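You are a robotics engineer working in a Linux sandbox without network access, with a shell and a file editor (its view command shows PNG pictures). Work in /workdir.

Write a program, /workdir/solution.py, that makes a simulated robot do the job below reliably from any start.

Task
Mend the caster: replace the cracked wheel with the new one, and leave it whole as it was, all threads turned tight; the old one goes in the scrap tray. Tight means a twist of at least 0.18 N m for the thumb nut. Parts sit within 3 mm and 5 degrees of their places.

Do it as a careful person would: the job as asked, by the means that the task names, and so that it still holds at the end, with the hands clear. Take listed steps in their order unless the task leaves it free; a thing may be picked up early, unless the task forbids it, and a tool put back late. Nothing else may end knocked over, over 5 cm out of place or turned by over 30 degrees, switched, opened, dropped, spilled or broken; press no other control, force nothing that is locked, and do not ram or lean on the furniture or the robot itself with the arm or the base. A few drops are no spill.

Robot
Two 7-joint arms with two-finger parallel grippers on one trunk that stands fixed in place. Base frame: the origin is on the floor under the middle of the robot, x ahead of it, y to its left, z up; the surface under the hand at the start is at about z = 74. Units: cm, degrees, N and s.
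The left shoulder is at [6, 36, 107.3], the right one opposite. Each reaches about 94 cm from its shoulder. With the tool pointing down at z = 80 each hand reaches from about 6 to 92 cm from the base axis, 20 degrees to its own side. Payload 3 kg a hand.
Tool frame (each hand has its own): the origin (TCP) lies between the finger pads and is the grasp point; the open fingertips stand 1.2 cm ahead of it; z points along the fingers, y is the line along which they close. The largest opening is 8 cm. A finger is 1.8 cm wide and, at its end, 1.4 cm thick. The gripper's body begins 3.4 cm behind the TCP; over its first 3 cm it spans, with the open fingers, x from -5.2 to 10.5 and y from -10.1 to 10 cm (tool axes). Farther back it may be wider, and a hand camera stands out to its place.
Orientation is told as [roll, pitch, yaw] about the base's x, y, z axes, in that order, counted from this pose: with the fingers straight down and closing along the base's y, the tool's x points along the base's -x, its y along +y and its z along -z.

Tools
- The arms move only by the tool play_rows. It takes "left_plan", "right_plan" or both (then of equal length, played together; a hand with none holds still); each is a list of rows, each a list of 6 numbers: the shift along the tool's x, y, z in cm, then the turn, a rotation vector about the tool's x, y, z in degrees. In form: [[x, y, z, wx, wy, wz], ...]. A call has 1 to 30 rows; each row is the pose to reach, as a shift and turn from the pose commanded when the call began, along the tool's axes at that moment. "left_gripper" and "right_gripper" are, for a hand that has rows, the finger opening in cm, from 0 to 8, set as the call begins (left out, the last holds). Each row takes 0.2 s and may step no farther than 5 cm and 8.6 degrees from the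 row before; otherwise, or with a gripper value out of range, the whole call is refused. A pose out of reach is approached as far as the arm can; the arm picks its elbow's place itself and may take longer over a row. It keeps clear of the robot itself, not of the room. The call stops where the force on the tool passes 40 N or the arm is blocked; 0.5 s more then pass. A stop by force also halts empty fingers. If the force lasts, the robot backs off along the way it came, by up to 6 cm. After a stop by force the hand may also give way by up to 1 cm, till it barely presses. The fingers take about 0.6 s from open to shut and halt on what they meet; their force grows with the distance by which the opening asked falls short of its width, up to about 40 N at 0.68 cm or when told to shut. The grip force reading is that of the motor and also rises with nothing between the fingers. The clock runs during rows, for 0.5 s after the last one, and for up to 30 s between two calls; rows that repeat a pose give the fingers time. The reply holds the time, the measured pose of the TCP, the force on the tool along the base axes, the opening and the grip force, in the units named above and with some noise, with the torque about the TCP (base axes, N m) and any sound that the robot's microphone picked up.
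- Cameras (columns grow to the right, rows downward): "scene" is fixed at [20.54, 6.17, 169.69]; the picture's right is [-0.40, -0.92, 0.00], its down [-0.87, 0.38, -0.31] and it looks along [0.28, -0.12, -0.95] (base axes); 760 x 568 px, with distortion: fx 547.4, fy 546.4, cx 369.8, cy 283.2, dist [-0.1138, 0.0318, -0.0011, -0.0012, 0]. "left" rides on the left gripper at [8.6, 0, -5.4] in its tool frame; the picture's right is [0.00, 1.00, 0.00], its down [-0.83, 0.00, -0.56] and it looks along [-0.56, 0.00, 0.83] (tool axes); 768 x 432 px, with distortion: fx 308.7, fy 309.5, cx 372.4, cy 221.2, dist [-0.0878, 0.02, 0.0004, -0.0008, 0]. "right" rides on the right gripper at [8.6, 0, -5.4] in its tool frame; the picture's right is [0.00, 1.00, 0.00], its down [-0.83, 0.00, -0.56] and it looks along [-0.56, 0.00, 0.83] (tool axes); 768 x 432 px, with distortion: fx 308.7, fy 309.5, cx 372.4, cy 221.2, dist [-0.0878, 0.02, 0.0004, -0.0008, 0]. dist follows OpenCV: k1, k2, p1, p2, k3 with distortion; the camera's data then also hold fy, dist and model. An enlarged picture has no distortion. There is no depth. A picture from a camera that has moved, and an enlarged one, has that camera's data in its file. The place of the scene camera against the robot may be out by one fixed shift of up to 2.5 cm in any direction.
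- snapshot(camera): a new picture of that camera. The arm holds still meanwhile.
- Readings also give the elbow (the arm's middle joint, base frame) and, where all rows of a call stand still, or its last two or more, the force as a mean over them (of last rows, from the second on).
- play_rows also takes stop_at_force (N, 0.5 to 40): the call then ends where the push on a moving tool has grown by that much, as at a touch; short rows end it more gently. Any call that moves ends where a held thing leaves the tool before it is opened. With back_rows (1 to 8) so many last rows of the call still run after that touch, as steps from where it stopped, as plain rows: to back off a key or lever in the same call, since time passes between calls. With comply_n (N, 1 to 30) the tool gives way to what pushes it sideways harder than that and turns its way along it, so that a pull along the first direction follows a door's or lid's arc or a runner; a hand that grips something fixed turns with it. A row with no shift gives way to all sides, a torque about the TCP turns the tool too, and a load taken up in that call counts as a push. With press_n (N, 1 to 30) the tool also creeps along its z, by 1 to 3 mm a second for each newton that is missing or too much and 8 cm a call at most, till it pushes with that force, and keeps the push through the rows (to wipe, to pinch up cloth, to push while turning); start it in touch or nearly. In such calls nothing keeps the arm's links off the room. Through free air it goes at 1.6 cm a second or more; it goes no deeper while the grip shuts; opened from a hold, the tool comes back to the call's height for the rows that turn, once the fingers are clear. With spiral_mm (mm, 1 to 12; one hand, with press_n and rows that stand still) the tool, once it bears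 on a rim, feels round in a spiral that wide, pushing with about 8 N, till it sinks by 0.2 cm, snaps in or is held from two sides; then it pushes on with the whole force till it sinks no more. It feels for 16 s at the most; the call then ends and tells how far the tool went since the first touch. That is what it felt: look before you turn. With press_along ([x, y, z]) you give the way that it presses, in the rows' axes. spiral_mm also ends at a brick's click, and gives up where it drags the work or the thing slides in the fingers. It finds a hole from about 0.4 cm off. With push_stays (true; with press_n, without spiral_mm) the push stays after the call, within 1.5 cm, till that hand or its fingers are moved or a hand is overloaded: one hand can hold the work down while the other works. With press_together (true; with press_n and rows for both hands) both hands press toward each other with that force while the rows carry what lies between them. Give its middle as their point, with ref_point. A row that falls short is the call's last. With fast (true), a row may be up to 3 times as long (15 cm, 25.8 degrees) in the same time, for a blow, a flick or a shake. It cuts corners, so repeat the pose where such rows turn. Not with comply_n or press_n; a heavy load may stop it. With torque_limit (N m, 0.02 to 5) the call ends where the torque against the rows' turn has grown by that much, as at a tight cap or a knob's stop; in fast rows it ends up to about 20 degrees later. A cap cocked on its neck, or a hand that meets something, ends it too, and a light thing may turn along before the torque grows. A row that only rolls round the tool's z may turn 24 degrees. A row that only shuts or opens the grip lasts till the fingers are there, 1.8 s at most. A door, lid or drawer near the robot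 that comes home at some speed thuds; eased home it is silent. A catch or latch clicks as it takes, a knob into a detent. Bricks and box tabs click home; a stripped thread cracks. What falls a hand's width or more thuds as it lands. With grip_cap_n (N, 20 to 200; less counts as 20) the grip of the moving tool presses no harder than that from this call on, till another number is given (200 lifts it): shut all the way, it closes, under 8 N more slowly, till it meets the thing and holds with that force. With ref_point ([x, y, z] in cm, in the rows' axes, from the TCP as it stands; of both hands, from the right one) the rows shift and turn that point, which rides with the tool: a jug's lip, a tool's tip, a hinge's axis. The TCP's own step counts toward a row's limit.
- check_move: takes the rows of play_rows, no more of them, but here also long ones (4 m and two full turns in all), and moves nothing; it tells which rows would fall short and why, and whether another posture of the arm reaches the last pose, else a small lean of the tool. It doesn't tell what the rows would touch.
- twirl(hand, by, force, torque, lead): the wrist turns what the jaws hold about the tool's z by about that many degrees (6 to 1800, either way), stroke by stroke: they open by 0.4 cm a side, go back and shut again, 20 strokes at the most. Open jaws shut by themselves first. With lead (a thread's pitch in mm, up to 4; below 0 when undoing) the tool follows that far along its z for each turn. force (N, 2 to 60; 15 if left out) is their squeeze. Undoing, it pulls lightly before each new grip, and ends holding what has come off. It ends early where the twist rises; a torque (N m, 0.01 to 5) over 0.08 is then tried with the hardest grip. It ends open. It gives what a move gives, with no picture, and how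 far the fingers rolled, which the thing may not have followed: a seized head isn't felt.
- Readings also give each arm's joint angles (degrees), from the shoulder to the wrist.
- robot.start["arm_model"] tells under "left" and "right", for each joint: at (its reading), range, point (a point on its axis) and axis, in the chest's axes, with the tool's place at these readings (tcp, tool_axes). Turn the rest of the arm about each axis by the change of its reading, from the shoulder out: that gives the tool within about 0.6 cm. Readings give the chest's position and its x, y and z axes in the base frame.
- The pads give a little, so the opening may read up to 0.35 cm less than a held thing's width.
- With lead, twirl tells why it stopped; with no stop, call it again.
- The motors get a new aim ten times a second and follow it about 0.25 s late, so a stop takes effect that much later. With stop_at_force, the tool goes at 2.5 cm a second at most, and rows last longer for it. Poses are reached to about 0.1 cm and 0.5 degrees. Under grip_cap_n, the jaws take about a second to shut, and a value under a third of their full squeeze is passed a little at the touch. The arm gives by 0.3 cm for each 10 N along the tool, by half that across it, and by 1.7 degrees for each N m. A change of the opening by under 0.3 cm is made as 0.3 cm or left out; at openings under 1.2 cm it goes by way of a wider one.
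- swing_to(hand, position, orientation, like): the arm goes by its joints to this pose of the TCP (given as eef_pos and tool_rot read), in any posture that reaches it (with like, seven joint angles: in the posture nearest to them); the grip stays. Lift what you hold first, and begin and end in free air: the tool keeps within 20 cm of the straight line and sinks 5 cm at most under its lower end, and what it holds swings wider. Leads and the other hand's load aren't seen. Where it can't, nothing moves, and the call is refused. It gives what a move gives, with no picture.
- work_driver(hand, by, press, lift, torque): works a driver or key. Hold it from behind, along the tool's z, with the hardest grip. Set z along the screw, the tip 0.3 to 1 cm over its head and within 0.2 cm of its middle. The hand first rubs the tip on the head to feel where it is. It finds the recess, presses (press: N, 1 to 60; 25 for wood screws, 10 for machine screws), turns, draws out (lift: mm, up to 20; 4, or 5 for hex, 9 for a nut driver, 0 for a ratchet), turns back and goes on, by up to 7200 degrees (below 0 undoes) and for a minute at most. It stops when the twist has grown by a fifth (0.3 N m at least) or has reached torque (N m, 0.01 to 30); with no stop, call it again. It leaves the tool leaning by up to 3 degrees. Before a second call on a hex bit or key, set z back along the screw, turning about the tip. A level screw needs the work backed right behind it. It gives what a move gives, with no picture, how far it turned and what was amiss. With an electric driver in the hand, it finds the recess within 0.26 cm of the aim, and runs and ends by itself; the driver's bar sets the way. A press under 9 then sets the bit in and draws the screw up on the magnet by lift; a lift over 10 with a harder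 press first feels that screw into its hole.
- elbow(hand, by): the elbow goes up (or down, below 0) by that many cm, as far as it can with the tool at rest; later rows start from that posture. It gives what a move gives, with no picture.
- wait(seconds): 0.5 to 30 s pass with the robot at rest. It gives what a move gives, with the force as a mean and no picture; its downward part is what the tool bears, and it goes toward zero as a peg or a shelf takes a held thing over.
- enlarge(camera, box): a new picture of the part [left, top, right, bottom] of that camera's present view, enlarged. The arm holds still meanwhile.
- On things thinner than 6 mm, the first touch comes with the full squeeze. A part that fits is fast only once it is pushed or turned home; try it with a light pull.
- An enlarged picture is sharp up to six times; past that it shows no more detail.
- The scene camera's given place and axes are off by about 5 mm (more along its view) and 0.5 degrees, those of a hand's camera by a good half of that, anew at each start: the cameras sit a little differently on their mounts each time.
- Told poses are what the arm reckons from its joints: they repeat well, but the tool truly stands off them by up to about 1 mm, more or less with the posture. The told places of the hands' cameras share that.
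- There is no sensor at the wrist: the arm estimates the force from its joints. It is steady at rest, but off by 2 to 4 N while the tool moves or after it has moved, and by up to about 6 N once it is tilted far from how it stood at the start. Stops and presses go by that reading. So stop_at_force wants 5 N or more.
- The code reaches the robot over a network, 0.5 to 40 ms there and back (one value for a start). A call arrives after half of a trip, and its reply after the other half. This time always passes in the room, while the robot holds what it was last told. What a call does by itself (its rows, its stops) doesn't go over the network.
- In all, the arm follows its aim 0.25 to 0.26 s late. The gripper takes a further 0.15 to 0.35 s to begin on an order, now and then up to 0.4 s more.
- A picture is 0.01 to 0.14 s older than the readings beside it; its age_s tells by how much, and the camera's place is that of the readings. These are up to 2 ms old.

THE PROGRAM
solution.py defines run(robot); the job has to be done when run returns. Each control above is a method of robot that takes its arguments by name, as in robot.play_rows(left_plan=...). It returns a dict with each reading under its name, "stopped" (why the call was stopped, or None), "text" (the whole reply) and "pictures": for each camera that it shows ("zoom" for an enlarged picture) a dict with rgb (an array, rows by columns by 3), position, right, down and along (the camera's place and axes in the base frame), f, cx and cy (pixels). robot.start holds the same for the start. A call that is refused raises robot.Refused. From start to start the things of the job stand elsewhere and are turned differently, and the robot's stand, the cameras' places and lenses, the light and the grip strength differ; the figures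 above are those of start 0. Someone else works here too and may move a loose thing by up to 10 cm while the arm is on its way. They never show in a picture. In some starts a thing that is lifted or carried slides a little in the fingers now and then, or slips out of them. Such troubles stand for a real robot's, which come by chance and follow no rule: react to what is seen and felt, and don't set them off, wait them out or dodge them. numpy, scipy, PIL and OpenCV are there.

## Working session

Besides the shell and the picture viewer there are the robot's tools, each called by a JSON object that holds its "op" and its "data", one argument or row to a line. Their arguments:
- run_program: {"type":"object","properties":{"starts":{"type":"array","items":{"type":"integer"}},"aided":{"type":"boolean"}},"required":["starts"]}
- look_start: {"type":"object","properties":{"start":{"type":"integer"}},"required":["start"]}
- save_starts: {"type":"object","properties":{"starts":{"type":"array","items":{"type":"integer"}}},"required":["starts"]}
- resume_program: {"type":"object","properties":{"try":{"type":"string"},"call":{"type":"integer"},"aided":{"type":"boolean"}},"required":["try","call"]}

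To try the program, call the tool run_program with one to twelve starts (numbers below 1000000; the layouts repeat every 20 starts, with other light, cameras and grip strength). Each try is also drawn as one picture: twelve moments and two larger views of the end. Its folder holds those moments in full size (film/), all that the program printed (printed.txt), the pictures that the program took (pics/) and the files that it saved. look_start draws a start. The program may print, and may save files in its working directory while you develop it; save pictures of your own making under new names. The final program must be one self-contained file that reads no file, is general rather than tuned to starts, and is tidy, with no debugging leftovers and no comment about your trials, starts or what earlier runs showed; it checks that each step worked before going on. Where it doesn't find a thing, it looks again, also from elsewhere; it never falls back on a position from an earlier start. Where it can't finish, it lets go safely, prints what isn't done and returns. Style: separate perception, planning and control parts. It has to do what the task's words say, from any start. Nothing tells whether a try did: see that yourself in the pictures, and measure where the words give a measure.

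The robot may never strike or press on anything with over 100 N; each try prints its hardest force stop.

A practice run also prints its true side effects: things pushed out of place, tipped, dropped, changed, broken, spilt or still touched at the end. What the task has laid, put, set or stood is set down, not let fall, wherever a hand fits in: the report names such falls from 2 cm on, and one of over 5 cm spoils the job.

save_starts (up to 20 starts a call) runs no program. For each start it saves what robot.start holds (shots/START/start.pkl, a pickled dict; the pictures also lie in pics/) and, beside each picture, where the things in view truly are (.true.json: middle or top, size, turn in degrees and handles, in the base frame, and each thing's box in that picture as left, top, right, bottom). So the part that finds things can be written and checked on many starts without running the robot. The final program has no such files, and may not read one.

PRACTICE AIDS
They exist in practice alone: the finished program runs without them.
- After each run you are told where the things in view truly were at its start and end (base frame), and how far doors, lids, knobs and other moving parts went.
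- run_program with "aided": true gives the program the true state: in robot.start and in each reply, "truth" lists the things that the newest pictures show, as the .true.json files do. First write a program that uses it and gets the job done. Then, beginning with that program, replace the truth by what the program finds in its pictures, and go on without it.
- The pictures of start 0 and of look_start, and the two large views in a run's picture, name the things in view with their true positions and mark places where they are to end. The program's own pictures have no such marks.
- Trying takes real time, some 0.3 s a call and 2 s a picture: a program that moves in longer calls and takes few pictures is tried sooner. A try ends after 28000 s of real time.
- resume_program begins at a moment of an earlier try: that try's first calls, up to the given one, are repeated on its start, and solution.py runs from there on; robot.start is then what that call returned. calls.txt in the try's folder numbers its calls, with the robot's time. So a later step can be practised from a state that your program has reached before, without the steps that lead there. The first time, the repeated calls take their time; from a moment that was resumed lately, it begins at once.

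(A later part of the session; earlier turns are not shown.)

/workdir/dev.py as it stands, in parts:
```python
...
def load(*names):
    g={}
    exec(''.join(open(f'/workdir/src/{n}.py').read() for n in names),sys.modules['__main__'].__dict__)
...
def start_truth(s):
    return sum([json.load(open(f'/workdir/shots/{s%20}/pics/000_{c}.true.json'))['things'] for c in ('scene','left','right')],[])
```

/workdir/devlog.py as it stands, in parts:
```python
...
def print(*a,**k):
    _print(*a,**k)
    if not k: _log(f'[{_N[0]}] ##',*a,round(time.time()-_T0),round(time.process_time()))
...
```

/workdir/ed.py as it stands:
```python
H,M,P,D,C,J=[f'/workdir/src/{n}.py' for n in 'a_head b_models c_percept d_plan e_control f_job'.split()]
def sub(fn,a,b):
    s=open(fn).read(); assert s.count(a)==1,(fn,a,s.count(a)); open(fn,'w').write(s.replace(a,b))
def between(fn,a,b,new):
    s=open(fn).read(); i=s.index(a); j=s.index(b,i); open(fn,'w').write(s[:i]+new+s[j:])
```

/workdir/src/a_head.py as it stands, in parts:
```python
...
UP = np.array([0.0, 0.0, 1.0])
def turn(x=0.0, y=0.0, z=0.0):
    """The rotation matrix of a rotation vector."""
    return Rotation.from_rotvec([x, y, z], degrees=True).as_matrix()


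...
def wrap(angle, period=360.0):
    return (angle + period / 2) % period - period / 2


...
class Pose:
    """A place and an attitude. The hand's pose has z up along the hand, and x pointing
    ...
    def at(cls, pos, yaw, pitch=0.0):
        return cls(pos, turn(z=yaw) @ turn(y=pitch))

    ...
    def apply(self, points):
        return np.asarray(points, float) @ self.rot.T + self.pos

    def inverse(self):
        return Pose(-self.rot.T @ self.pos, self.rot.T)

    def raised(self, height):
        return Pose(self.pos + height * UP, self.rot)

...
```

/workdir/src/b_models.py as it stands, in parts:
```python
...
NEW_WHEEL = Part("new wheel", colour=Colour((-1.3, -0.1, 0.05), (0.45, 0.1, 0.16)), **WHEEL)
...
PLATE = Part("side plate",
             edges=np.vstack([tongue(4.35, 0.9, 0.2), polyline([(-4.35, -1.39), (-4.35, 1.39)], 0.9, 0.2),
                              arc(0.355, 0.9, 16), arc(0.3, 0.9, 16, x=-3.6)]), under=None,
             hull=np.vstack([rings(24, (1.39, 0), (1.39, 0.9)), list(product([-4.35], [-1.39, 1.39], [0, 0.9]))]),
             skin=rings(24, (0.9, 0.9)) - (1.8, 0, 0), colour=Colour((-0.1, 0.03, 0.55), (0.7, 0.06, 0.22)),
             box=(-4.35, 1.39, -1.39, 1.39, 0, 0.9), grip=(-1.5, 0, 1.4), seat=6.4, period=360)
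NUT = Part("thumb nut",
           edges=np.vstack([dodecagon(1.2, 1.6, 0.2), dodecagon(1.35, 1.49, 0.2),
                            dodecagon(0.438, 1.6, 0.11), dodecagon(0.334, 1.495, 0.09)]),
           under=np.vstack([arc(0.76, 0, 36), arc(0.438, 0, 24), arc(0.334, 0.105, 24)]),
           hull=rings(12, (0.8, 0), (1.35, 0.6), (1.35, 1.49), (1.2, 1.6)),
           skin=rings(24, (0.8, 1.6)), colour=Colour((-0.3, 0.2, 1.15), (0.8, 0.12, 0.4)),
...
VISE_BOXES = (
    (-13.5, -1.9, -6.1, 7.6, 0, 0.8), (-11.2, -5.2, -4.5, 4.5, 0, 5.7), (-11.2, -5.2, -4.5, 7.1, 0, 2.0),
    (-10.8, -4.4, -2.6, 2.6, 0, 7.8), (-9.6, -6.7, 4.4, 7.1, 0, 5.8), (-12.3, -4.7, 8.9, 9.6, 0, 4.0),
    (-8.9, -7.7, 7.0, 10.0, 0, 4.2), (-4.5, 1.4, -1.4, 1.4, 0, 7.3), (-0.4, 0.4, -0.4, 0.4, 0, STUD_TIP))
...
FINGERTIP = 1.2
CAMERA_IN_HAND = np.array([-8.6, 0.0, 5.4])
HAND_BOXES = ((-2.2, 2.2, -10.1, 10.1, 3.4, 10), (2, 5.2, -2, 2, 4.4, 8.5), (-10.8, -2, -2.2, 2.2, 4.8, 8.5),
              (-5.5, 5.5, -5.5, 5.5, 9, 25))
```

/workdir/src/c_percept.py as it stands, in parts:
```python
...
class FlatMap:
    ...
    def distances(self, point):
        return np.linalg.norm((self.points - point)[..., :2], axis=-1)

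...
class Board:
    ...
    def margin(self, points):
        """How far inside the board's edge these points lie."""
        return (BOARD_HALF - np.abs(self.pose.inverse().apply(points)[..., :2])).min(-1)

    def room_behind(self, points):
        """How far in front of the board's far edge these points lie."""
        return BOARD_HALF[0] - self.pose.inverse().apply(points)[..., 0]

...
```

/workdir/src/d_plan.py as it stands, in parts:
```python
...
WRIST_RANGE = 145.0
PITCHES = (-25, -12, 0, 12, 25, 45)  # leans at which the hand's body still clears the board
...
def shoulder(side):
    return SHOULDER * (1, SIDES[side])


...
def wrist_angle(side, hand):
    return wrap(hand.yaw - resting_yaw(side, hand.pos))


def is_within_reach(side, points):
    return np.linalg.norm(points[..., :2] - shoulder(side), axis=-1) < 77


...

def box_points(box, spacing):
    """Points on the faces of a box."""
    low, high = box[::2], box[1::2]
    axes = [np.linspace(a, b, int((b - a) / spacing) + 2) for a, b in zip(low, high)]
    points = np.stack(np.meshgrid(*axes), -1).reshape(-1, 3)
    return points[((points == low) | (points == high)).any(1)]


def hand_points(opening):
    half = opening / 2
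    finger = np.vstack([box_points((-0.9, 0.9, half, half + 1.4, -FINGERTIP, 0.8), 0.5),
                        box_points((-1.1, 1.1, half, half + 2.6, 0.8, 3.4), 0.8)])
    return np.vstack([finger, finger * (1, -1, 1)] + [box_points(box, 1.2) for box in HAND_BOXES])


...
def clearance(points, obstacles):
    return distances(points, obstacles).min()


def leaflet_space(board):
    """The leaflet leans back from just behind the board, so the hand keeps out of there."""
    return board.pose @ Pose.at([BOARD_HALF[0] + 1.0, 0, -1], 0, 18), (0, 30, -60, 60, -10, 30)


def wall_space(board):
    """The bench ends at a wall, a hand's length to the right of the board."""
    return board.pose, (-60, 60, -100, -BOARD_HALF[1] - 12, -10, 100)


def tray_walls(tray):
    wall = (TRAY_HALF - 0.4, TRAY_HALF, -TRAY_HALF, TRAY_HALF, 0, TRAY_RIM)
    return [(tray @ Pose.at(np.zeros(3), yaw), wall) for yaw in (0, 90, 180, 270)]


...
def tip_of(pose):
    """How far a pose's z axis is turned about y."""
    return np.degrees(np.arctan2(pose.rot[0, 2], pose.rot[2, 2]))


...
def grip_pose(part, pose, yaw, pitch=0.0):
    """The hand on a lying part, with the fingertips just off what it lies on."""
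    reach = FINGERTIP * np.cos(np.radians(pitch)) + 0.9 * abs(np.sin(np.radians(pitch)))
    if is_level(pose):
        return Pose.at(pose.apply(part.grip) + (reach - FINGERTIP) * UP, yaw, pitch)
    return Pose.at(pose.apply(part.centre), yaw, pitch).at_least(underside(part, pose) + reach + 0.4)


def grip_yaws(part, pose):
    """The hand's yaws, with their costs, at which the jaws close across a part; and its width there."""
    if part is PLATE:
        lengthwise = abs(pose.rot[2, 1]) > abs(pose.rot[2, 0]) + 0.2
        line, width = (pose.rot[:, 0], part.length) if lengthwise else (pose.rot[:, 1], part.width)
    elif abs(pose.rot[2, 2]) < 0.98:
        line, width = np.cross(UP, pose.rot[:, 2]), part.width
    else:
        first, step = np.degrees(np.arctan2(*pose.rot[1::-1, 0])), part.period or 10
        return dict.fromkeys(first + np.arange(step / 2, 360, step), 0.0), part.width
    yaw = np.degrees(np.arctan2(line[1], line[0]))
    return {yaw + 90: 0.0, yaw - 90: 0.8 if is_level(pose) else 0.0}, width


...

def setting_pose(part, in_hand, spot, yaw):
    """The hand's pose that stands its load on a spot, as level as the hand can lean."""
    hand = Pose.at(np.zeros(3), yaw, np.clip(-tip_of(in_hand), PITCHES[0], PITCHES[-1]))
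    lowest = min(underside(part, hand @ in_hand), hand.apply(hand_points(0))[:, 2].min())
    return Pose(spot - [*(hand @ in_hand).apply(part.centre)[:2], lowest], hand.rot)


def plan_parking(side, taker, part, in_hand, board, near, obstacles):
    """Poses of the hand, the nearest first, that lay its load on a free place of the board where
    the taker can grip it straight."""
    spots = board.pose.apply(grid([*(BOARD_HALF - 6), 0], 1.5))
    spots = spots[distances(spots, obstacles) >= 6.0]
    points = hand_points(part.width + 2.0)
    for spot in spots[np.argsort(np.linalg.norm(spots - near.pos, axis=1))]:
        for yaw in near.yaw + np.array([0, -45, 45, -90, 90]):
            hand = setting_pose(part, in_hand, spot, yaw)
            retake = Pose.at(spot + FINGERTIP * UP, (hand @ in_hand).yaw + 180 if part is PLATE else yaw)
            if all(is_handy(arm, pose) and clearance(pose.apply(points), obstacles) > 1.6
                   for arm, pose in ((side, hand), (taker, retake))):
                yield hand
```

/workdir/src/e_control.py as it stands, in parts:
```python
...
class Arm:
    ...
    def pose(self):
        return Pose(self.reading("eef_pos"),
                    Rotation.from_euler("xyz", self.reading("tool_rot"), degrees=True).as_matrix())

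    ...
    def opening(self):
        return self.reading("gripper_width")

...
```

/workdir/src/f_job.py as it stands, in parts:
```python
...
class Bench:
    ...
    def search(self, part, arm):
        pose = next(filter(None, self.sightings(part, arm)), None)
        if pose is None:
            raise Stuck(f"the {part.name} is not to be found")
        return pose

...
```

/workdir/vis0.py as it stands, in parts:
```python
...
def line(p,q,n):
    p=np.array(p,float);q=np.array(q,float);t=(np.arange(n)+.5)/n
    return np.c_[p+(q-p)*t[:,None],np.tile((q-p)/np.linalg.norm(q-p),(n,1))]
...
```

```bash
cd /workdir; grep -n -A48 'dropped on purpose' runs/034_start100/log.txt | sed -n '50,125p' | cut -c1-220; grep -n 'force' runs/034_start100/joints.txt | cut -c1-260 | head
```

```text
117-[176]     find_spots V35 new wheel -> [[ 56.5  -12.5   75.03], [56.5  -9.5  75.03], [34.75 -3.   75.03], [50.25 -4.75 75.03]] 
118-[179]     looks_like V37 new wheel Fit(P([ 58.61 -11.38  73.86] y0.0 t0.0) s0.60) -> False [-0.93 -0.13 -0.02]
119-[182]     looks_like V38 new wheel Fit(P([ 57.61 -11.16  75.17] y0.0 t0.0) s0.56) -> False [-0.87 -0.12 -0.03]
120-[185]     looks_like V39 new wheel Fit(P([ 58.18 -11.61  74.55] y0.0 t0.0) s0.62) -> True [-1.17 -0.12 -0.  ]
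121-[185] > pick new wheel P([ 58.18 -11.61  74.55] y0.0 t0.0)
122-[189]     sink_to right P([ 58.18 -11.61  75.95] y105.0 t0.0) 9.00 -> True | at P([ 58.32 -11.62  76.14] y104.9 t0.1) F[-2.0, 0.1, 4.7] w6.49 g0.0 None  
123-[190]     set_jaws right 0 -> None | at P([ 58.34 -11.59  76.15] y105.0 t0.2) F[0.3, 1.2, 4.1] w4.51 g36.9 None  
124-[192]     lift  -> True | at P([ 58.31 -11.62  85.8 ] y105.0 t0.2) F[-0.3, 0.5, -1.0] w4.49 g36.0 None  
125-[193]     fit_held V40 new wheel P([ 58.31 -11.62  85.8 ] y105.0 t0.2) P([ 0.05  0.14 -1.59] y-104.9 t0.1) -> Fit(P([ 58.38 -11.93  85.2 ] y-0.2 t16.5) s1.00) 
126-[193]     see_held  -> P([ 58.38 -11.93  85.2 ] y-0.2 t16.5) in hand P([-0.32  0.01 -0.6 ] y-105.1 t16.7)
127-[194] > set_down P([ 53.04 -24.98  76.43] y84.4 t16.4)
128-[194]     plan_carry right P([ 58.34 -11.59  85.82] y105.0 t0.2) P([ 53.04 -24.98  85.63] y84.4 t16.4) -> [P([64.86 -9.96 85.82] y101.0 t0.0), P([ 65.02 -21.96  85.82] y87.6 t0.0)] 
129-[197]     sink_to right P([ 53.04 -24.98  75.63] y84.4 t16.4) 7.00 -> False | at P([ 53.03 -24.95  76.34] y84.4 t16.4) F[-0.4, 0.6, -0.3] w4.49 g35.7 stopped in row 14 (right hand): the force on the tool passed its l
130-[198]     set_jaws right 5.70 -> None | at P([ 53.03 -24.95  76.34] y84.4 t16.4) F[-0.3, 0.8, 0.0] w5.68 g0.1 None  
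131-[200]     lift  -> True | at P([ 53.08 -24.97  86.58] y84.4 t16.4) F[0.9, -0.3, -0.6] w5.68 g0.1 None  
132-[200] > locate new wheel right
133-[203]     looks_like V41 new wheel Fit(P([ 53.01 -25.06  75.01] y-20.3 t0.0) s1.00) -> True [-1.16 -0.13  0.07]
134-[203] > pick new wheel P([ 53.01 -25.06  75.01] y-20.3 t0.0)
135-[207]     sink_to right P([ 53.01 -25.06  76.41] y54.7 t0.0) 9.00 -> True | at P([ 53.05 -25.05  76.41] y54.6 t0.1) F[0.0, 0.1, 0.7] w6.47 g0.0 None  
136-[208]     set_jaws right 0 -> None | at P([ 53.02 -25.06  76.4 ] y54.6 t0.1) F[-0.1, 0.7, 0.0] w4.47 g36.8 None  
137-[210]     lift  -> True | at P([ 53.06 -25.08  85.59] y54.6 t0.1) F[-0.8, -0.3, -1.0] w4.47 g36.7 None  
138-[211]     fit_held V42 new wheel P([ 53.06 -25.08  85.59] y54.6 t0.1) P([-0.03  0.03 -1.4 ] y-74.9 t0.1) -> Fit(P([ 53.01 -25.12  84.2 ] y-20.3 t0.2) s1.00) 
139-[211]     see_held  -> P([ 53.01 -25.12  84.2 ] y-20.3 t0.2) in hand P([-0.06  0.02 -1.39] y-74.9 t0.2)
140-[211] > fit_on 
141-[211]     plan_carry right P([ 53.01 -25.06  85.63] y54.7 t0.0) P([ 58.33 -10.77  85.63] y-20.6 t0.0) -> [P([ 65.02 -21.96  85.63] y25.7 t0.0), P([64.86 -9.96 85.63] y6.9 t0.0)] 
142-[213]     fit_caster V43 P([52.71 -8.67 75.03] y-95.6 t0.0) [] -> Fit(P([52.68 -8.77 75.03] y-95.5 t0.0) s0.87) 
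143-[214]     fit_held V44 new wheel P([ 58.38 -10.77  85.6 ] y-20.3 t0.2) P([-0.06  0.02 -1.39] y-74.9 t0.2) -> Fit(P([ 58.3  -10.69  84.19] y-95.2 t0.2) s1.00) 
144-[214]     see_held  -> P([ 58.3  -10.69  84.19] y-95.2 t0.2) in hand P([-0.1   0.05 -1.41] y-74.9 t0.3)
145-[214]     plan_carry right P([ 58.33 -10.77  85.65] y-20.6 t0.0) P([52.74 -8.67 85.65] y84.5 t0.3) -> [] 
146-[217]     sink_to right P([52.74 -8.67 80.44] y84.5 t0.3) 8.00 -> False | at P([52.73 -8.71 82.64] y84.6 t0.4) F[-0.9, 1.0, -0.4] w4.46 g37.2 stopped in row 4 (right hand): the force on the tool changed by as muc  
147-[218]     fit_held V45 new wheel P([52.73 -8.71 82.64] y84.6 t0.4) P([-0.1   0.05 -1.41] y-74.9 t0.3) -> Fit(P([52.71 -8.74 81.25] y9.7 t0.3) s1.00) 
148-[218]     see_held  -> P([52.71 -8.74 81.25] y9.7 t0.3) in hand P([-0.03  0.01 -1.39] y-74.9 t0.3)
149-[219]     feel_round right 8.00 -> None | at P([52.72 -8.76 80.79] y84.8 t0.3) F[-0.7, 1.2, 0.8] w4.46 g36.6 stopped in row 5 (right hand): it sank and bears again, or is held fro  
150-[220]     fit_held V46 new wheel P([52.72 -8.76 80.79] y84.8 t0.3) P([-0.03  0.01 -1.39] y-74.9 t0.3) -> Fit(P([52.72 -8.81 79.41] y9.9 t0.3) s0.89) 
151-[220]     see_held  -> P([52.72 -8.81 79.41] y9.9 t0.3) in hand P([-0.05  0.   -1.38] y-74.9 t0.5)
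152-[221]     set_jaws right 5.70 -> None | at P([52.72 -8.76 80.79] y84.8 t0.4) F[-0.9, 0.1, 0.4] w5.66 g0.1 None  
153-[222]     lift  -> True | at P([52.71 -8.83 86.57] y84.8 t0.4) F[0.2, 0.3, -1.1] w5.66 g0.0 None  
154-[222] > locate new wheel right
155-[224]     looks_like V47 new wheel Fit(P([52.71 -8.82 79.38] y-95.5 t0.0) s0.94) -> True [-1.37 -0.13  0.1 ]
156-[224] ## Done: fit the new wheel. 841 26
51:81 play_rows [50.02, -17.58, 76.48] [25.4, -27.39, 132.2] [24.3, 25.8, -1.3, 139.2, 2.3, 15.4, -19.2] [-13.19, 34.9, 133.69] [-12.5, -49.4, -21.7, 150.9, -16.8, 77.0, -23.1] 0.11 stopped in row 13 (right hand): the force on the t
64:100 play_rows [58.86, -16.16, 76.35] [29.59, -28.91, 128.78] [15.1, 34.3, 4.9, 121.9, -7.3, 24.1, -59.9] [-13.19, 34.9, 133.69] [-12.5, -49.4, -21.7, 150.9, -16.7, 77.0, -23.1] 0.03 stopped in row 15 (right hand): the force on the t
94:146 play_rows [46.81, 17.43, 76.66] [26.72, -15.9, 122.59] [40.5, 47.8, 13.3, 95.8, -16.3, 38.3, -35.7] [-13.18, 34.89, 133.7] [-12.5, -49.4, -21.7, 150.9, -16.7, 77.0, -23.1] -0.1 stopped in row 13 (right hand): the force on the t
125:197 play_rows [53.03, -24.95, 76.34] [27.99, -37.09, 131.4] [-11.0, 28.5, 22.5, 139.3, 28.4, 11.2, -103.4] [-13.21, 34.81, 133.69] [-12.6, -49.4, -21.6, 150.9, -16.7, 76.9, -23.1] -0.09 stopped in row 14 (right hand): the force on the t
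139:217 play_rows [52.73, -8.71, 82.64] [24.6, -28.43, 133.1] [17.0, 23.5, 12.5, 128.5, -11.0, 29.2, -46.4] [-13.21, 34.81, 133.69] [-12.6, -49.4, -21.6, 150.9, -16.7, 77.0, -23.1] 0.04 stopped in row 4 (right hand): the force on the to
```

View /workdir/runs/034_start100/film.png

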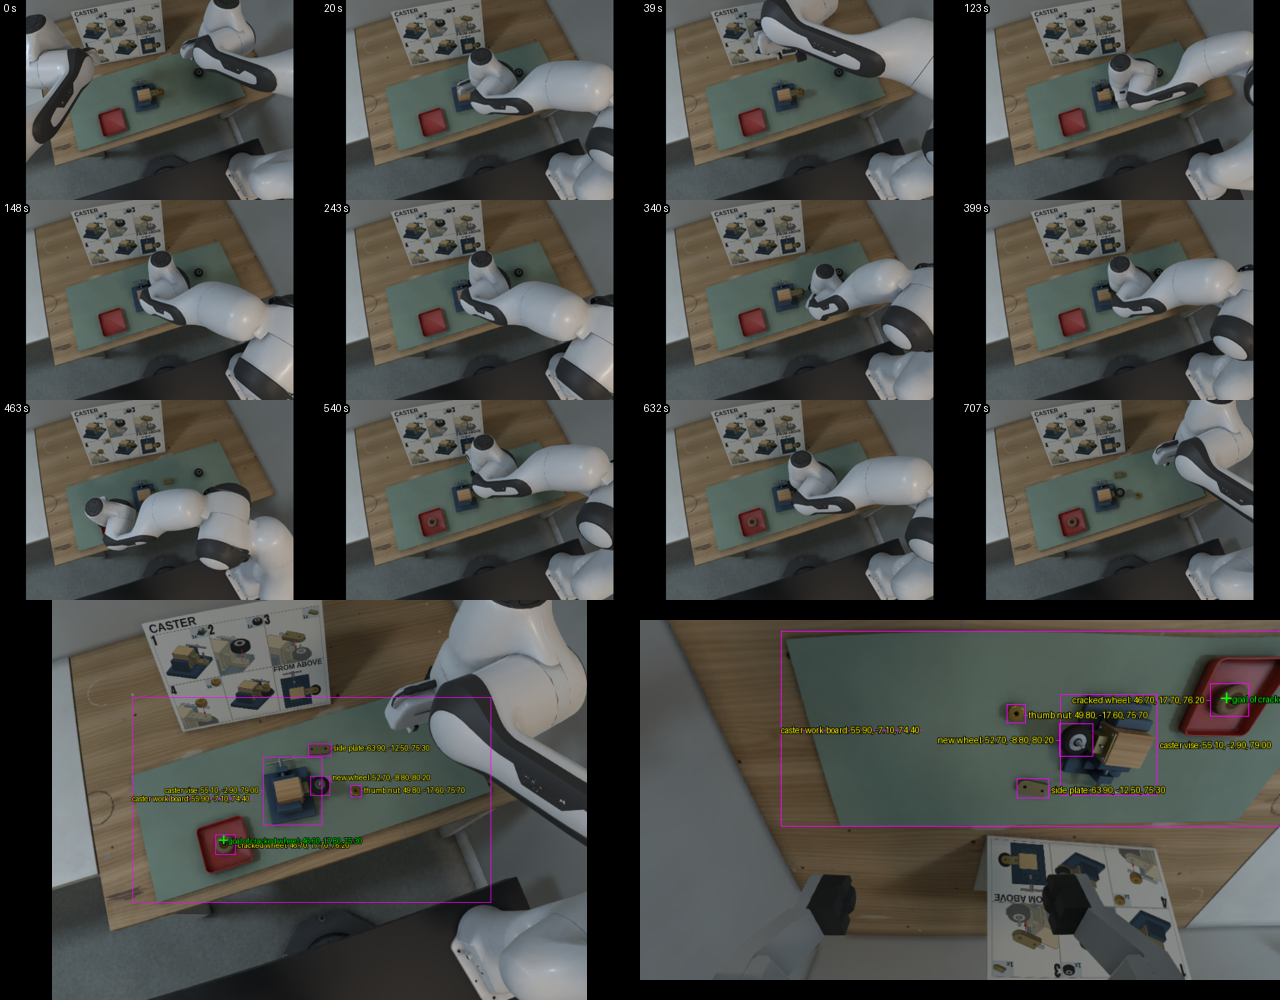

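```bash
cd /workdir && grep -n -A400 'DROPPED.*new wheel' runs/034_start101/log.txt | grep -v -E 'looks_like.*False|find_tray|find_vise|fit_vise' | cut -c1-250 | head -90
```

```text
119:[185] ## DROPPED [('new wheel', array([  4.09, -13.38,   0.73]), 29)] 733 22
120-[185] ## Trouble: dropped on purpose. 733 22
121-[186]     set_jaws right 5.70 -> None | at P([43.96 -4.91 85.79] y55.7 t0.3) F[0.0, 0.0, 0.7] w5.7 g0.0 None  
122-[187]     lift  -> True | at P([43.97 -4.92 86.72] y55.7 t0.2) F[-1.2, -0.2, 0.0] w5.7 g0.0 None  
123-[187] > locate new wheel right
125-[189] > search new wheel right
129-[193]     find_spots V36 new wheel -> [[32.5  -1.5  75.07], [ 30.   -12.25  75.07], [30.   -3.25 75.07], [29.25 -7.5  75.07]] 
130-[196]     looks_like V38 new wheel Fit(P([31.25 -1.3  75.31] y0.0 t0.0) s0.79) -> True [-0.76 -0.13  0.17]
131-[196] > pick new wheel P([31.25 -1.3  75.31] y0.0 t0.0)
132-[200]     sink_to right P([31.25 -1.3  76.71] y95.0 t0.0) 9.00 -> True | at P([31.19 -1.28 76.72] y94.8 t0.1) F[-2.3, -0.4, -0.1] w6.49 g0.0 None  
133-[201]     set_jaws right 0 -> None | at P([31.18 -1.28 76.76] y94.8 t0.2) F[-2.4, -0.6, 0.6] w4.38 g30.5 None  
134-[202] !! stopped in row 4 (right hand): the held thing left the tool; the commanded pose is now the measured one [] [31.11, -1.28, 78.05]
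135-[202]     lift  -> False | at P([31.11 -1.28 78.05] y94.8 t0.6) F[-3.1, -0.1, 3.4] w2.46 g30.9 stopped in row 4 (right hand): the held thing left the tool; the comma  
136-[202] ## Trouble: the new wheel did not come up with the hand. 758 25
137-[203]     set_jaws right 5.70 -> None | at P([31.14 -1.28 78.02] y94.8 t0.5) F[-2.0, 1.0, 0.4] w5.68 g0.1 None  
138-[205]     lift  -> True | at P([31.1  -1.28 86.52] y94.8 t0.5) F[-1.2, 0.1, -0.7] w5.68 g0.1 None  
139-[205] > locate new wheel right
141-[207] > search new wheel right
145-[211]     find_spots V40 new wheel -> [[32.5  -1.25 75.07], [ 30.   -12.25  75.07], [30.25 -3.25 75.07], [29.75 -9.25 75.07]] 
146-[214]     looks_like V42 new wheel Fit(P([30.87 -1.1  75.2 ] y0.0 t0.0) s0.85) -> True [-0.79 -0.14  0.13]
147-[214] > pick new wheel P([30.87 -1.1  75.2 ] y0.0 t0.0)
148-[218]     sink_to right P([30.87 -1.1  76.6 ] y95.0 t0.0) 9.00 -> True | at P([30.92 -1.04 76.52] y95.1 t0.3) F[-1.6, 0.2, 1.0] w6.47 g0.2 None  
149-[219]     set_jaws right 0 -> None | at P([30.89 -1.02 76.6 ] y95.1 t0.4) F[-2.1, 1.2, 2.9] w4.42 g30.4 None  
150-[220] !! stopped in row 3 (right hand): the held thing left the tool; the commanded pose is now the measured one [] [30.96, -1.04, 77.56]
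151-[220]     lift  -> False | at P([30.96 -1.04 77.56] y95.1 t0.2) F[-1.2, -0.7, -0.7] w0.0 g23.8 stopped in row 3 (right hand): the held thing left the tool; the comma  
152-[220] ## Trouble: the new wheel did not come up with the hand. 785 27
153-[221] !! None ['heard: thud, thud, thud'] [30.96, -1.04, 77.56]
154-[221]     set_jaws right 5.70 -> None | at P([30.96 -1.04 77.56] y95.1 t0.2) F[-1.3, -0.7, -0.6] w5.72 g0.0 None  HEARD
155-[223]     lift  -> True | at P([30.94 -1.07 86.64] y95.1 t0.2) F[-1.3, -0.5, -1.4] w5.72 g0.0 None  
156-[223] > locate new wheel right
158-[225] > search new wheel right
162-[229]     find_spots V44 new wheel -> [[ 30.   -12.5   75.07], [29.75 -6.5  75.07], [29.75 -3.5  75.07], [29.75 -9.5  75.07]] 
172-[255] > see_tumbled new wheel [ 30.   -12.5   75.07] right
173-[264]     untwist right -> None | at P([ 21.48 -14.2   97.02] y99.6 t0.0) F[-1.8, 0.1, -0.9] w8.01 g0.1 None  [30.2, -51.4, 30.4, 173.7, 28.2, 56.9, -65.7]
174-[270]     untwist right -> None | at P([ 26.13 -20.32  96.99] y82.8 t0.2) F[-2.4, 0.7, 0.7] w8.01 g0.1 None  [0.5, -63.6, 45.5, 173.8, 43.8, 68.1, -77.6]
175-[276]     untwist right -> None | at P([ 33.7  -20.24  97.05] y74.6 t0.1) F[-0.4, -0.3, 0.4] w8.01 g0.0 None  [41.5, -33.9, -13.6, 166.6, -10.3, 47.2, -37.4]
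176-[281]     find_lumps [V55, V56, V57, V58, V59, V60] new wheel [ 30.   -12.5   75.07] -> [[ 23.5  -15.5   79.07], [ 23.5  -12.5   79.07], [ 24.   -18.5   79.07]] 
177-[281]     find_tumbled [V55, V56, V57, V58, V59, V60] new wheel [ 30.   -12.5   75.07] -> None 
178-[281] > see_tumbled new wheel [29.75 -6.5  75.07] right
179-[300]     untwist right -> None | at P([38.33 -7.38 97.1 ] y86.6 t0.0) F[-0.1, -0.2, -0.3] w8.01 g0.2 None  [77.1, -13.8, -36.0, 147.4, -11.5, 44.5, -36.5]
180-[303]     find_lumps [V61, V62, V63, V64, V65, V66] new wheel [29.75 -6.5  75.07] -> [[ 23.75 -10.5   79.07], [23.25 -7.5  79.07], [23.25 -4.5  79.57]] 
181-[303]     find_tumbled [V61, V62, V63, V64, V65, V66] new wheel [29.75 -6.5  75.07] -> None 
182-[303] > see_tumbled new wheel [29.75 -3.5  75.07] right
183-[306]     untwist right -> None | at P([35.71 -0.3  97.1 ] y95.4 t0.2) F[-2.1, 0.7, 0.4] w8.01 g0.0 None  [88.0, -7.3, -37.8, 141.4, -6.4, 44.7, -40.5]
184-[322]     untwist right -> None | at P([ 34.6  -10.6   97.11] y86.8 t0.4) F[-1.6, 0.9, 0.9] w8.01 g0.0 None  [49.0, -20.2, -7.7, 156.3, -4.4, 43.8, -41.8]
185-[327]     find_lumps [V67, V68, V69, V70, V71, V72] new wheel [29.75 -3.5  75.07] -> [[23.75 -8.5  79.07], [23.25 -5.5  79.07], [23.25 -2.5  79.07]] 
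186-[327]     find_tumbled [V67, V68, V69, V70, V71, V72] new wheel [29.75 -3.5  75.07] -> None 
187-[327] > see_tumbled new wheel [29.75 -9.5  75.07] right
188-[345]     untwist right -> None | at P([ 34.   -17.    97.11] y79.2 t0.2) F[-1.2, -0.4, 0.9] w8.01 g0.1 None  [43.0, -29.2, -9.9, 163.5, -6.4, 45.7, -40.4]
189-[350]     find_lumps [V73, V74, V75, V76, V77, V78] new wheel [29.75 -9.5  75.07] -> [[ 23.75 -13.    79.07], [ 23.25 -10.    79.07], [23.75 -7.   80.07]] 
190-[350]     find_tumbled [V73, V74, V75, V76, V77, V78] new wheel [29.75 -9.5  75.07] -> None 
191-[350] > see_tumbled new wheel [45.27 -5.44 75.07] right
192-[370]     find_lumps [V79, V80, V81, V82, V83, V84] new wheel [45.27 -5.44 75.07] -> [] 
193-[370]     find_tumbled [V79, V80, V81, V82, V83, V84] new wheel [45.27 -5.44 75.07] -> None 
197-[375]     find_spots V85 new wheel -> [[ 30.25 -24.75  75.07], [ 29.5  -19.25  75.07], [ 29.5  -16.25  75.07]] 
199-[382]     untwist right -> None | at P([ 30.26 -24.88  97.12] y69.6 t0.5) F[-1.0, -0.2, -0.5] w8.01 g0.0 None  [4.3, -49.8, 25.2, 173.8, 23.6, 55.8, -62.3]
201-[388]     untwist right -> None | at P([ 30.32 -24.64  97.1 ] y69.9 t0.1) F[-1.2, -0.8, 0.2] w8.01 g0.2 None  [46.7, -50.2, -26.9, 173.7, -25.1, 55.9, -26.4]
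203-[394]     untwist right -> None | at P([ 29.49 -19.3   97.01] y80.4 t0.2) F[-2.0, -1.2, 0.3] w8.01 g0.1 None  [49.8, -42.1, -17.3, 171.2, -15.2, 50.7, -33.8]
205-[399]     untwist right -> None | at P([ 29.48 -19.26  97.09] y80.2 t0.1) F[1.0, 1.1, -1.5] w8.01 g0.1 None  [66.6, -47.8, -36.8, 169.9, -32.2, 56.1, -20.9]
208-[406]     untwist right -> None | at P([ 29.49 -16.22  97.07] y85.2 t0.1) F[-2.2, 0.6, -0.3] w8.01 g0.1 None  [69.6, -41.5, -34.0, 167.5, -27.8, 52.2, -24.5]
210-[408] > see_tumbled new wheel [ 30.25 -24.75  75.07] right
211-[418]     untwist right -> None | at P([ 25.91 -17.24  97.05] y88.3 t0.1) F[-1.5, 0.9, -0.2] w8.01 g0.0 None  [33.3, -45.6, 12.5, 173.7, 11.5, 51.8, -53.4]
212-[424]     untwist right -> None | at P([ 31.1  -33.28  97.05] y51.2 t0.1) F[-1.4, 0.4, 0.5] w8.01 g0.0 None  [-33.5, -66.7, 48.0, 173.8, 46.3, 71.0, -79.8]
213-[430]     untwist right -> None | at P([ 37.59 -29.41  97.08] y56.9 t0.2) F[-0.5, 0.0, 0.4] w8.01 g0.0 None  [27.9, -33.6, -18.1, 165.8, -13.9, 47.4, -34.8]
214-[433]     find_lumps [V94, V95, V96, V97] new wheel [ 30.25 -24.75  75.07] -> [[ 23.75 -30.25  79.07], [ 23.25 -27.25  78.57], [ 25.75 -31.25  81.07]] 
215-[433]     find_tumbled [V94, V95, V96, V97] new wheel [ 30.25 -24.75  75.07] -> None 
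216-[433] > see_tumbled new wheel [ 29.5  -19.25  75.07] right
217-[436]     untwist right -> None | at P([ 38.37 -21.81  97.08] y68.6 t0.3) F[-0.8, 1.6, -1.2] w8.01 g0.1 None  [38.1, -26.6, -15.8, 161.0, -9.5, 45.0, -37.9]
218-[449]     untwist right -> None | at P([ 32.02 -27.52  97.07] y63.4 t0.1) F[-1.4, -0.3, 0.8] w8.01 g0.0 None  [29.0, -45.9, -13.9, 173.7, -12.4, 52.0, -36.4]
219-[454]     find_lumps [V98, V99, V100, V101] new wheel [ 29.5  -19.25  75.07] -> [[ 23.5  -25.25  78.57], [ 23.   -21.75  78.57], [ 25.5  -24.75  81.07]] 
220-[454]     find_tumbled [V98, V99, V100, V101] new wheel [ 29.5  -19.25  75.07] -> None 
221-[454] > see_tumbled new wheel [ 29.5  -16.25  75.07] right
222-[457]     untwist right -> None | at P([ 36.92 -14.9   97.03] y79.2 t0.1) F[-1.8, 0.1, -0.4] w8.01 g0.0 None  [49.1, -22.2, -15.7, 157.5, -8.3, 44.4, -38.8]
223-[468]     untwist right -> None | at P([ 17.3 -22.7 107.1] y95.6 t3.2) F[-2.1, 0.5, -0.7] w8.01 g0.0 stopped (right hand): the arm was blocked (forearm on something outsid  [53.3, -85.0, -3.4, 173.8, -2.8, 88.0, -42.7]
224-[469] ## Trouble: the right arm stopped: stopped in row 3 (right hand): the arm was blocked (forearm on something outside); the commanded pose is now the measured one. 1163 59
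225-[469] > locate new wheel right
226-[470] ## Trouble: the right arm stopped: stopped in row 4 (right hand): the arm was blocked; the commanded pose is now the measured one. 1164 59
227-[470] > locate new wheel right
228-[471] ## Trouble: the right arm stopped: stopped in row 2 (right hand): the arm was blocked; the commanded pose is now the measured one. 1166 59
229-[471] > locate new wheel right
230-[472] ## Trouble: the right arm stopped: stopped in row 3 (right hand): the arm was blocked (forearm on something outside); the commanded pose is now the measured one. 1167 59
231-[472] > locate new wheel right
232-[473] ## Trouble: the right arm stopped: stopped in row 3 (right hand): the arm was blocked (forearm on something outside); the commanded pose is now the measured one. 1169 59
233-[473] > locate new wheel right
234-[474] ## Trouble: the right arm stopped: stopped in row 3 (right hand): the arm was blocked (forearm on something outside); the commanded pose is now the measured one. 1171 59
235-[474] > locate new wheel right
236-[475] ## Trouble: the right arm stopped: stopped in row 4 (right hand): the arm was blocked (forearm on something outside); the commanded pose is now the measured one. 1173 59
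237-[475] > locate new wheel right
238-[476] ## Trouble: the right arm stopped: stopped in row 4 (right hand): the arm was blocked; the commanded pose is now the measured one. 1174 59
239-[476] > locate new wheel right
```

```bash
cd /workdir && grep -n -A60 'DROPPED' runs/034_start107/log.txt | grep -v -E 'looks_like.*False|find_tray|find_vise|fit_vise' | cut -c1-250 | head -40; tail -32 runs/034_start107/joints.txt | head -22| cut -c1-110
```

```text
72:[120] ## DROPPED [('cracked wheel', array([4.91, 0.88, 0.74]), 180)] 588 15
73-[120] ## Trouble: dropped on purpose. 588 15
74-[121]     set_jaws right 5.70 -> None | at P([34.43 -6.54 85.66] y33.7 t0.3) F[0.1, -1.5, 0.4] w5.68 g0.0 None  
75-[122]     lift  -> True | at P([34.43 -6.55 86.67] y33.7 t0.3) F[-0.2, -1.0, -0.9] w5.68 g0.0 None  
76-[122] > locate cracked wheel right
78-[124] > search cracked wheel right
82-[128]     find_spots V26 cracked wheel -> [[42.   -0.75 75.06], [ 31.5  -10.    75.06], [26.5  22.5  75.06], [39.75 -2.75 75.06]] 
85-[137]     looks_like V30 cracked wheel Fit(P([31.33 -9.53 74.95] y0.0 t0.0) s0.99) -> True [-0.09 -0.11  0.47]
86-[137] > pick cracked wheel P([31.33 -9.53 74.95] y0.0 t0.0)
87-[141]     sink_to right P([31.33 -9.53 76.62] y45.0 t25.0) 9.00 -> True | at P([31.32 -9.46 76.6 ] y44.7 t25.0) F[-0.2, -1.4, -0.7] w6.49 g0.1 None  
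88-[142]     set_jaws right 0 -> None | at P([31.31 -9.46 76.61] y44.7 t25.0) F[-1.1, -0.2, -0.9] w4.39 g44.0 None  
89-[144]     lift  -> True | at P([31.31 -9.49 85.95] y44.7 t25.0) F[-0.1, 0.0, -2.5] w4.35 g41.2 None  
90-[145] > set_down P([ 32.27 -24.44  76.71] y34.0 t25.0)
91-[145]     plan_carry right P([31.33 -9.53 85.91] y45.0 t25.0) P([ 32.27 -24.44  85.91] y34.0 t25.0) -> [P([ 38.33 -14.05  85.91] y36.7 t0.0), P([ 35.3  -20.03  85.91] y35.0 t0.0)] 
92-[148]     sink_to right P([ 32.27 -24.44  75.91] y34.0 t25.0) 7.00 -> False | at P([ 32.23 -24.36  77.57] y33.7 t24.8) F[-0.3, -0.4, -2.1] w4.35 g41.0 stopped in row 7 (right hand): the force on the tool changed by as muc  
93-[149]     set_jaws right 5.70 -> None | at P([ 32.23 -24.36  77.57] y33.7 t24.8) F[0.1, -0.4, -1.8] w5.75 g0.1 None  
94-[151]     lift  -> True | at P([ 32.18 -24.38  86.68] y33.7 t24.8) F[-0.6, 0.4, -0.1] w5.75 g0.1 None  
95-[151] > locate cracked wheel right
96-[154] ## Trouble: the right arm stopped: out of reach. 649 18
97-[154] > locate cracked wheel right
98-[155] ## Trouble: the right arm stopped: out of reach. 651 18
99-[155] > locate cracked wheel right
100-[156] ## Trouble: the right arm stopped: out of reach. 651 18
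101-[156] > locate cracked wheel right
102-[157] ## Trouble: the right arm stopped: out of reach. 652 18
103-[157] > locate cracked wheel right
104-[158] ## Trouble: the right arm stopped: out of reach. 652 18
105-[158] > locate cracked wheel right
106-[159] ## Trouble: the right arm stopped: out of reach. 653 18
107-[159] > locate cracked wheel right
108-[160] ## Trouble: the right arm stopped: out of reach. 654 18
109-[160] > locate cracked wheel right
110-[161] ## Trouble: the right arm stopped: out of reach. 654 18
111-[161] > locate cracked wheel right
112-[162] ## Trouble: the right arm stopped: out of reach. 655 18
113-[162] > locate cracked wheel right
114-[163] ## Trouble: the right arm stopped: out of reach. 655 18
115-[163] ## Stopped: the cracked wheel did not get to its place. Not done: put the cracked wheel in the tray; fit the new wheel; fit the side plate; fit and tighten the thumb nut. 655 18
116-[164] ## The hand could not be drawn back: the right arm stopped: out of reach. 656 18
119 wait [34.43, -6.54, 85.66] [13.0, -29.39, 138.5] [30.0, 2.5, 15.7, 154.5, -1.1, 23.2, 13.0] [-14.1, 36.9, 
121 play_rows [34.43, -6.54, 85.66] [13.0, -29.39, 138.5] [30.0, 2.5, 15.7, 154.5, -1.1, 23.2, 13.0] [-14.1, 3
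122 play_rows [34.43, -6.55, 86.67] [12.1, -29.91, 138.81] [30.0, 0.7, 15.9, 154.6, 0.1, 24.9, 12.1] [-14.1, 3
123 play_rows [39.93, -2.64, 86.71] [16.41, -27.82, 137.2] [29.5, 9.5, 14.4, 142.2, -4.4, 28.9, 13.9] [-14.1, 
126 play_rows [44.41, -5.16, 115.08] [10.4, -32.3, 139.4] [23.8, -4.6, 10.9, 110.2, 9.7, 86.7, 33.4] [-14.1, 3
130 play_rows [42.0, -0.74, 86.7] [18.09, -26.8, 136.2] [29.4, 13.2, 14.4, 136.6, -5.9, 31.0, 48.8] [-14.1, 36
133 play_rows [42.02, -0.72, 86.65] [19.1, -27.9, 136.11] [19.0, 14.2, 24.4, 136.4, -10.9, 31.2, -37.4] [-14.1
136 play_rows [31.47, -9.93, 86.7] [8.49, -31.31, 139.49] [24.0, -6.1, 23.2, 162.7, 6.4, 23.0, 41.7] [-14.1, 3
139 play_rows [31.37, -9.45, 86.68] [-7.61, -20.9, 132.9] [-24.2, -35.3, 92.6, 162.4, 110.5, 24.0, -75.8] [-14
140 play_rows [31.35, -9.48, 79.08] [-8.31, -13.39, 126.03] [-41.4, -47.8, 114.2, 157.4, 130.5, 33.6, -85.7] [
141 play_rows [31.32, -9.46, 76.6] [-8.49, -11.6, 123.5] [-44.5, -52.2, 119.1, 155.6, 135.3, 36.3, -86.9] [-14
142 play_rows [31.31, -9.46, 76.61] [-8.49, -11.6, 123.5] [-44.5, -52.2, 119.1, 155.6, 135.2, 36.4, -86.9] [-1
143 play_rows [31.35, -9.47, 84.4] [-7.68, -18.29, 131.1] [-31.0, -38.4, 100.4, 160.9, 117.5, 26.8, -80.3] [-1
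144 play_rows [31.31, -9.49, 85.95] [-7.2, -20.21, 132.7] [-26.6, -35.2, 95.2, 161.8, 113.0, 24.1, -78.1] [-14
146 play_rows [32.23, -24.4, 85.87] [-1.2, -25.09, 137.2] [-20.5, -25.0, 68.2, 173.8, 120.5, 18.8, -101.0] [-1
147 play_rows [32.26, -24.37, 78.17] [4.1, -14.92, 132.21] [-63.7, -32.6, 113.0, 167.6, 141.7, 32.7, -116.4] [
148 play_rows [32.23, -24.36, 77.57] [4.01, -14.1, 131.39] [-65.1, -34.3, 115.2, 167.3, 142.8, 34.0, -116.2] [
149 play_rows [32.23, -24.36, 77.57] [4.01, -14.1, 131.39] [-65.1, -34.3, 115.2, 167.3, 142.8, 34.0, -116.2] [
150 play_rows [32.19, -24.35, 85.45] [0.02, -25.2, 137.51] [-22.3, -22.9, 69.3, 172.9, 122.2, 17.6, -103.8] [-
151 play_rows [32.18, -24.38, 86.68] [-0.41, -27.7, 138.2] [-11.0, -22.2, 57.8, 173.9, 117.3, 14.2, -100.1] [-
153 play_rows [32.12, -24.29, 97.0] [6.99, -49.9, 136.79] [75.0, -36.3, -34.0, 163.4, 131.2, -30.8, -132.3] [-
154 play_rows [32.15, -24.29, 96.94] [8.01, -43.69, 139.0] [65.4, -22.7, -37.8, 151.5, 163.8, -32.8, -186.9] [
```

```bash
cd /workdir && cat runs/02[156]_*/log.txt runs/034*/log.txt | grep 'looks_like.*True' | python3 -c "
import sys,re,collections,numpy as np
D=collections.defaultdict(list)
for l in sys.stdin:
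    m=re.search(r'V\d+ (.*?) Fit\(P\(\[(.*?)\].*?s([\d.]+)\)',l); z=float(m[2].split()[2]); D[m[1],z>77].append((float(m[3]),z))
for k,v in sorted(D.items()): v=np.array(v); print(k,len(v),np.sort(v[:,0])[:10],np.median(v[:,0]),'z',v[:,1].min(),v[:,1].max())
"
cat > tmp/edit.py <<'EOF'
import sys; sys.path.insert(0,'/workdir')
from ed import *
between(D,'def is_within_reach','def box_points','''def is_within_reach(side, points, nearest=32.0):
    """Whether the arm gets there neither folded up nor stretched."""
    distance = np.linalg.norm(points[..., :2] - shoulder(side), axis=-1)
    return (nearest < distance) & (distance < 77)


def is_handy(side, hand):
    """Whether the arm takes this pose low over the board with the wrist neither wound up nor bent back."""
    out = hand.apply(WRIST_IN_HAND)[:2] - shoulder(side)
    distance = np.linalg.norm(out)
    outward_lean = np.degrees(np.arcsin(hand.rot[:2, 2] @ out / distance))
    return distance > 30 and outward_lean < max(distance - 40, 3) and abs(wrist_angle(side, hand)) < WRIST_RANGE


''')
sub(M,'''CAMERA_IN_HAND = np.array([-8.6, 0.0, 5.4])
''','''CAMERA_IN_HAND = np.array([-8.6, 0.0, 5.4])
WRIST_IN_HAND = np.array([0.0, 0.0, 21.0])
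''')
between(D,'def grip_yaws','def setting_pose','''def grip_lines(part, pose):
    """The ways to close the jaws across a part: the hand's yaw, the part's width there and a cost."""
    if part is PLATE:
        lines = [(pose.rot[:, 1], part.width, 0.0, 0.8), (pose.rot[:, 0], part.length, 1.5, 1.5)]
    elif abs(pose.rot[2, 2]) < 0.98:
        lines = [(np.cross(UP, pose.rot[:, 2]), part.width, 0.0, 0.0)]
    else:
        step = part.period or 10
        lines = [(pose.rot @ turn(z=angle)[:, 0], part.width, 0.0, 0.0) for angle in np.arange(step / 2, 180, step)]
    return [(np.degrees(np.arctan2(line[1], line[0])) + quarter, width, cost + 6 * abs(line[2]))
            for line, width, *costs in lines if abs(line[2]) < 0.72 for quarter, cost in zip((90, -90), costs)]


def plan_grips(side, part, pose, obstacles):
    """Grips on a part, each a pose of the hand, the part's width and the opening. Those come
    first that are straight and low, have most room and let the hand set the part level."""
    options = []
    for (yaw, width, line_cost), (spare, spare_cost) in product(grip_lines(part, pose), ((2.0, 0.0), (0.9, 0.7))):
        points = hand_points(width + spare)
        for pitch, (rise, rise_cost) in product(PITCHES, ((0.0, 0.0), (0.42 * part.height, 1.2))):
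            hand = grip_pose(part, pose, yaw, pitch).raised(rise)
            room = clearance(hand.apply(points), obstacles) if is_handy(side, hand) else 0.0
            if room > 0.15:
                needed = -tip_of(hand.inverse() @ pose)
                lean_cost = 0.8 * bool(pitch) + abs(pitch) / 100 + max(needed - PITCHES[-1], PITCHES[0] - needed, 0) / 10
                cost = line_cost + spare_cost + rise_cost + lean_cost + abs(wrist_angle(side, hand)) / 1000
                options.append((cost - min(room, 1.5), hand, width, width + spare))
    return [option[1:] for option in sorted(options, key=lambda option: option[0])]


''')
sub(D,'''    spots = spots[distances(spots, obstacles) >= 6.0]
''','''    spots = spots[(distances(spots, obstacles) >= 6.0) & is_within_reach(side, spots, 38) & is_within_reach(taker, spots, 38)]
''')
EOF
python3 tmp/edit.py
cat > t10.py <<'EOF'
import sys,time; from dev import *
load('a_head','b_models','c_percept','d_plan')
rng=np.random.default_rng(int(sys.argv[1])); N=int(sys.argv[2]); res=[]
for k in range(N):
    s=rng.integers(20); tr=start_truth(s); B=T(tr,'caster work board'); nut=T(tr,'thumb nut'); V=T(tr,'caster vise'); Y=T(tr,'scrap tray')
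    board=Board(Pose.at([*B['centre'][:2],75],B['yaw']+90),None); caster=Pose.at([*nut['centre'][:2],75],V['yaw']); tray=Pose.at([*Y['centre'][:2],75],Y['yaw'])
    part=(NEW_WHEEL,PLATE,NUT)[k%3]; fitted=[(),(NEW_WHEEL,),(NEW_WHEEL,PLATE)][k%3]
    obs=[leaflet_space(board),wall_space(board)]+[(caster,b) for b in VISE_BOXES]+tray_walls(tray)+[(caster.raised(p.seat),p.box) for p in fitted]
    low=[(caster,b) for b in VISE_BOXES[:7]]
    while True:
        c=caster.apply([rng.uniform(-6,12),rng.uniform(-14,14),0]); pose=Pose.at(c,rng.uniform(0,360))@Pose(-part.middle)
        if clearance(pose.apply(part.hull+[0,0,0.01]),low)>0.05 and board.margin(c)>2.5: break
    t0=time.time(); side='right' if is_within_reach('right',c) else 'left'
    g=plan_grips(side,part,pose,obs)
    l=caster.inverse().apply(c); res.append((k%3,*l[:2],len(g),g[0][0].tilt if g else 0,time.time()-t0))
    if not g: print(s,part.name,l[:2],round(wrap(pose.yaw-caster.yaw)),'behind',round(board.room_behind(c),1),'r',round(np.linalg.norm(c[:2]-shoulder(side))),side)
R=np.array(res)
for i in range(3): r=R[R[:,0]==i]; print(i,'fail',np.mean(r[:,3]==0),'pitched',np.mean(r[:,4]>1),'t',r[:,5].mean())
EOF
(python3 t10.py 1 150 > tmp/o1 & python3 t10.py 2 150 > tmp/o2; wait); cat tmp/o1 tmp/o2
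```

```text
('cracked wheel', False) 34 [0.86 0.86 0.88 0.88 0.88 0.89 0.89 0.89 0.89 0.89] 0.9 z 74.09 75.46
('cracked wheel', True) 26 [0.85 0.85 0.85 0.85 0.85 0.85 0.85 0.88 0.88 0.88] 0.88 z 79.26 79.44
('new wheel', False) 69 [0.62 0.79 0.85 1.   1.   1.   1.   1.   1.   1.  ] 1.0 z 74.55 75.31
('new wheel', True) 23 [0.93 0.93 0.93 0.93 0.93 0.93 0.93 0.93 0.93 0.93] 0.94 z 79.3 79.49
('side plate', False) 64 [0.99 0.99 0.99 0.99 0.99 0.99 0.99 0.99 0.99 1.  ] 1.0 z 74.9 75.09
('side plate', True) 49 [0.87 0.88 0.88 0.88 0.88 0.88 0.88 0.88 0.88 0.88] 0.9 z 81.32 81.54
('thumb nut', False) 53 [0.73 0.74 0.74 0.74 0.75 0.75 0.75 0.75 0.75 0.76] 0.76 z 74.81 75.05
('thumb nut', True) 212 [0.91 0.91 0.91 0.92 0.92 0.92 0.92 0.92 0.92 0.92] 0.97 z 82.19 82.98
9 new wheel [1.37 1.39] 97 behind 23.8 r 46 right
9 thumb nut [-0.54 -1.3 ] 135 behind 26.6 r 44 right
2 side plate [1.58 4.62] -89 behind 16.7 r 58 right
15 side plate [3.91 1.61] -116 behind 11.6 r 68 right
14 side plate [1.05 0.93] 161 behind 14.4 r 70 right
3 thumb nut [ 1.57 -0.76] 60 behind 20.8 r 56 right
2 side plate [4.01 2.06] 154 behind 19.9 r 54 right
7 thumb nut [0.5 1.5] 119 behind 26.6 r 41 right
12 side plate [ 2.73 -0.8 ] 20 behind 16.8 r 60 right
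11 thumb nut [0.45 1.23] -1 behind 23.7 r 57 right
0 fail 0.02 pitched 0.3 t 1.1470244359970092
1 fail 0.1 pitched 0.3 t 0.13609375476837157
2 fail 0.08 pitched 0.18 t 0.42014628410339355
11 thumb nut [1.32 0.46] -4 behind 24.9 r 56 right
12 thumb nut [0.1  0.64] 144 behind 16.6 r 62 right
5 side plate [ 2.43 -4.06] -178 behind 19.2 r 49 right
18 side plate [ 5.86 12.11] 163 behind 4.2 r 69 right
15 side plate [-0.47  6.64] -73 behind 9.1 r 73 right
19 side plate [1.9  3.48] -153 behind 14.7 r 47 right
10 side plate [ 3.34 -0.82] -170 behind 17.8 r 58 right
5 side plate [0.63 9.56] 2 behind 5.9 r 58 right
12 thumb nut [ 0.23 -0.11] 156 behind 17.2 r 61 right
0 fail 0.0 pitched 0.1 t 1.1340464878082275
1 fail 0.12 pitched 0.3 t 0.12486855983734131
2 fail 0.06 pitched 0.18 t 0.4033677053451538
```

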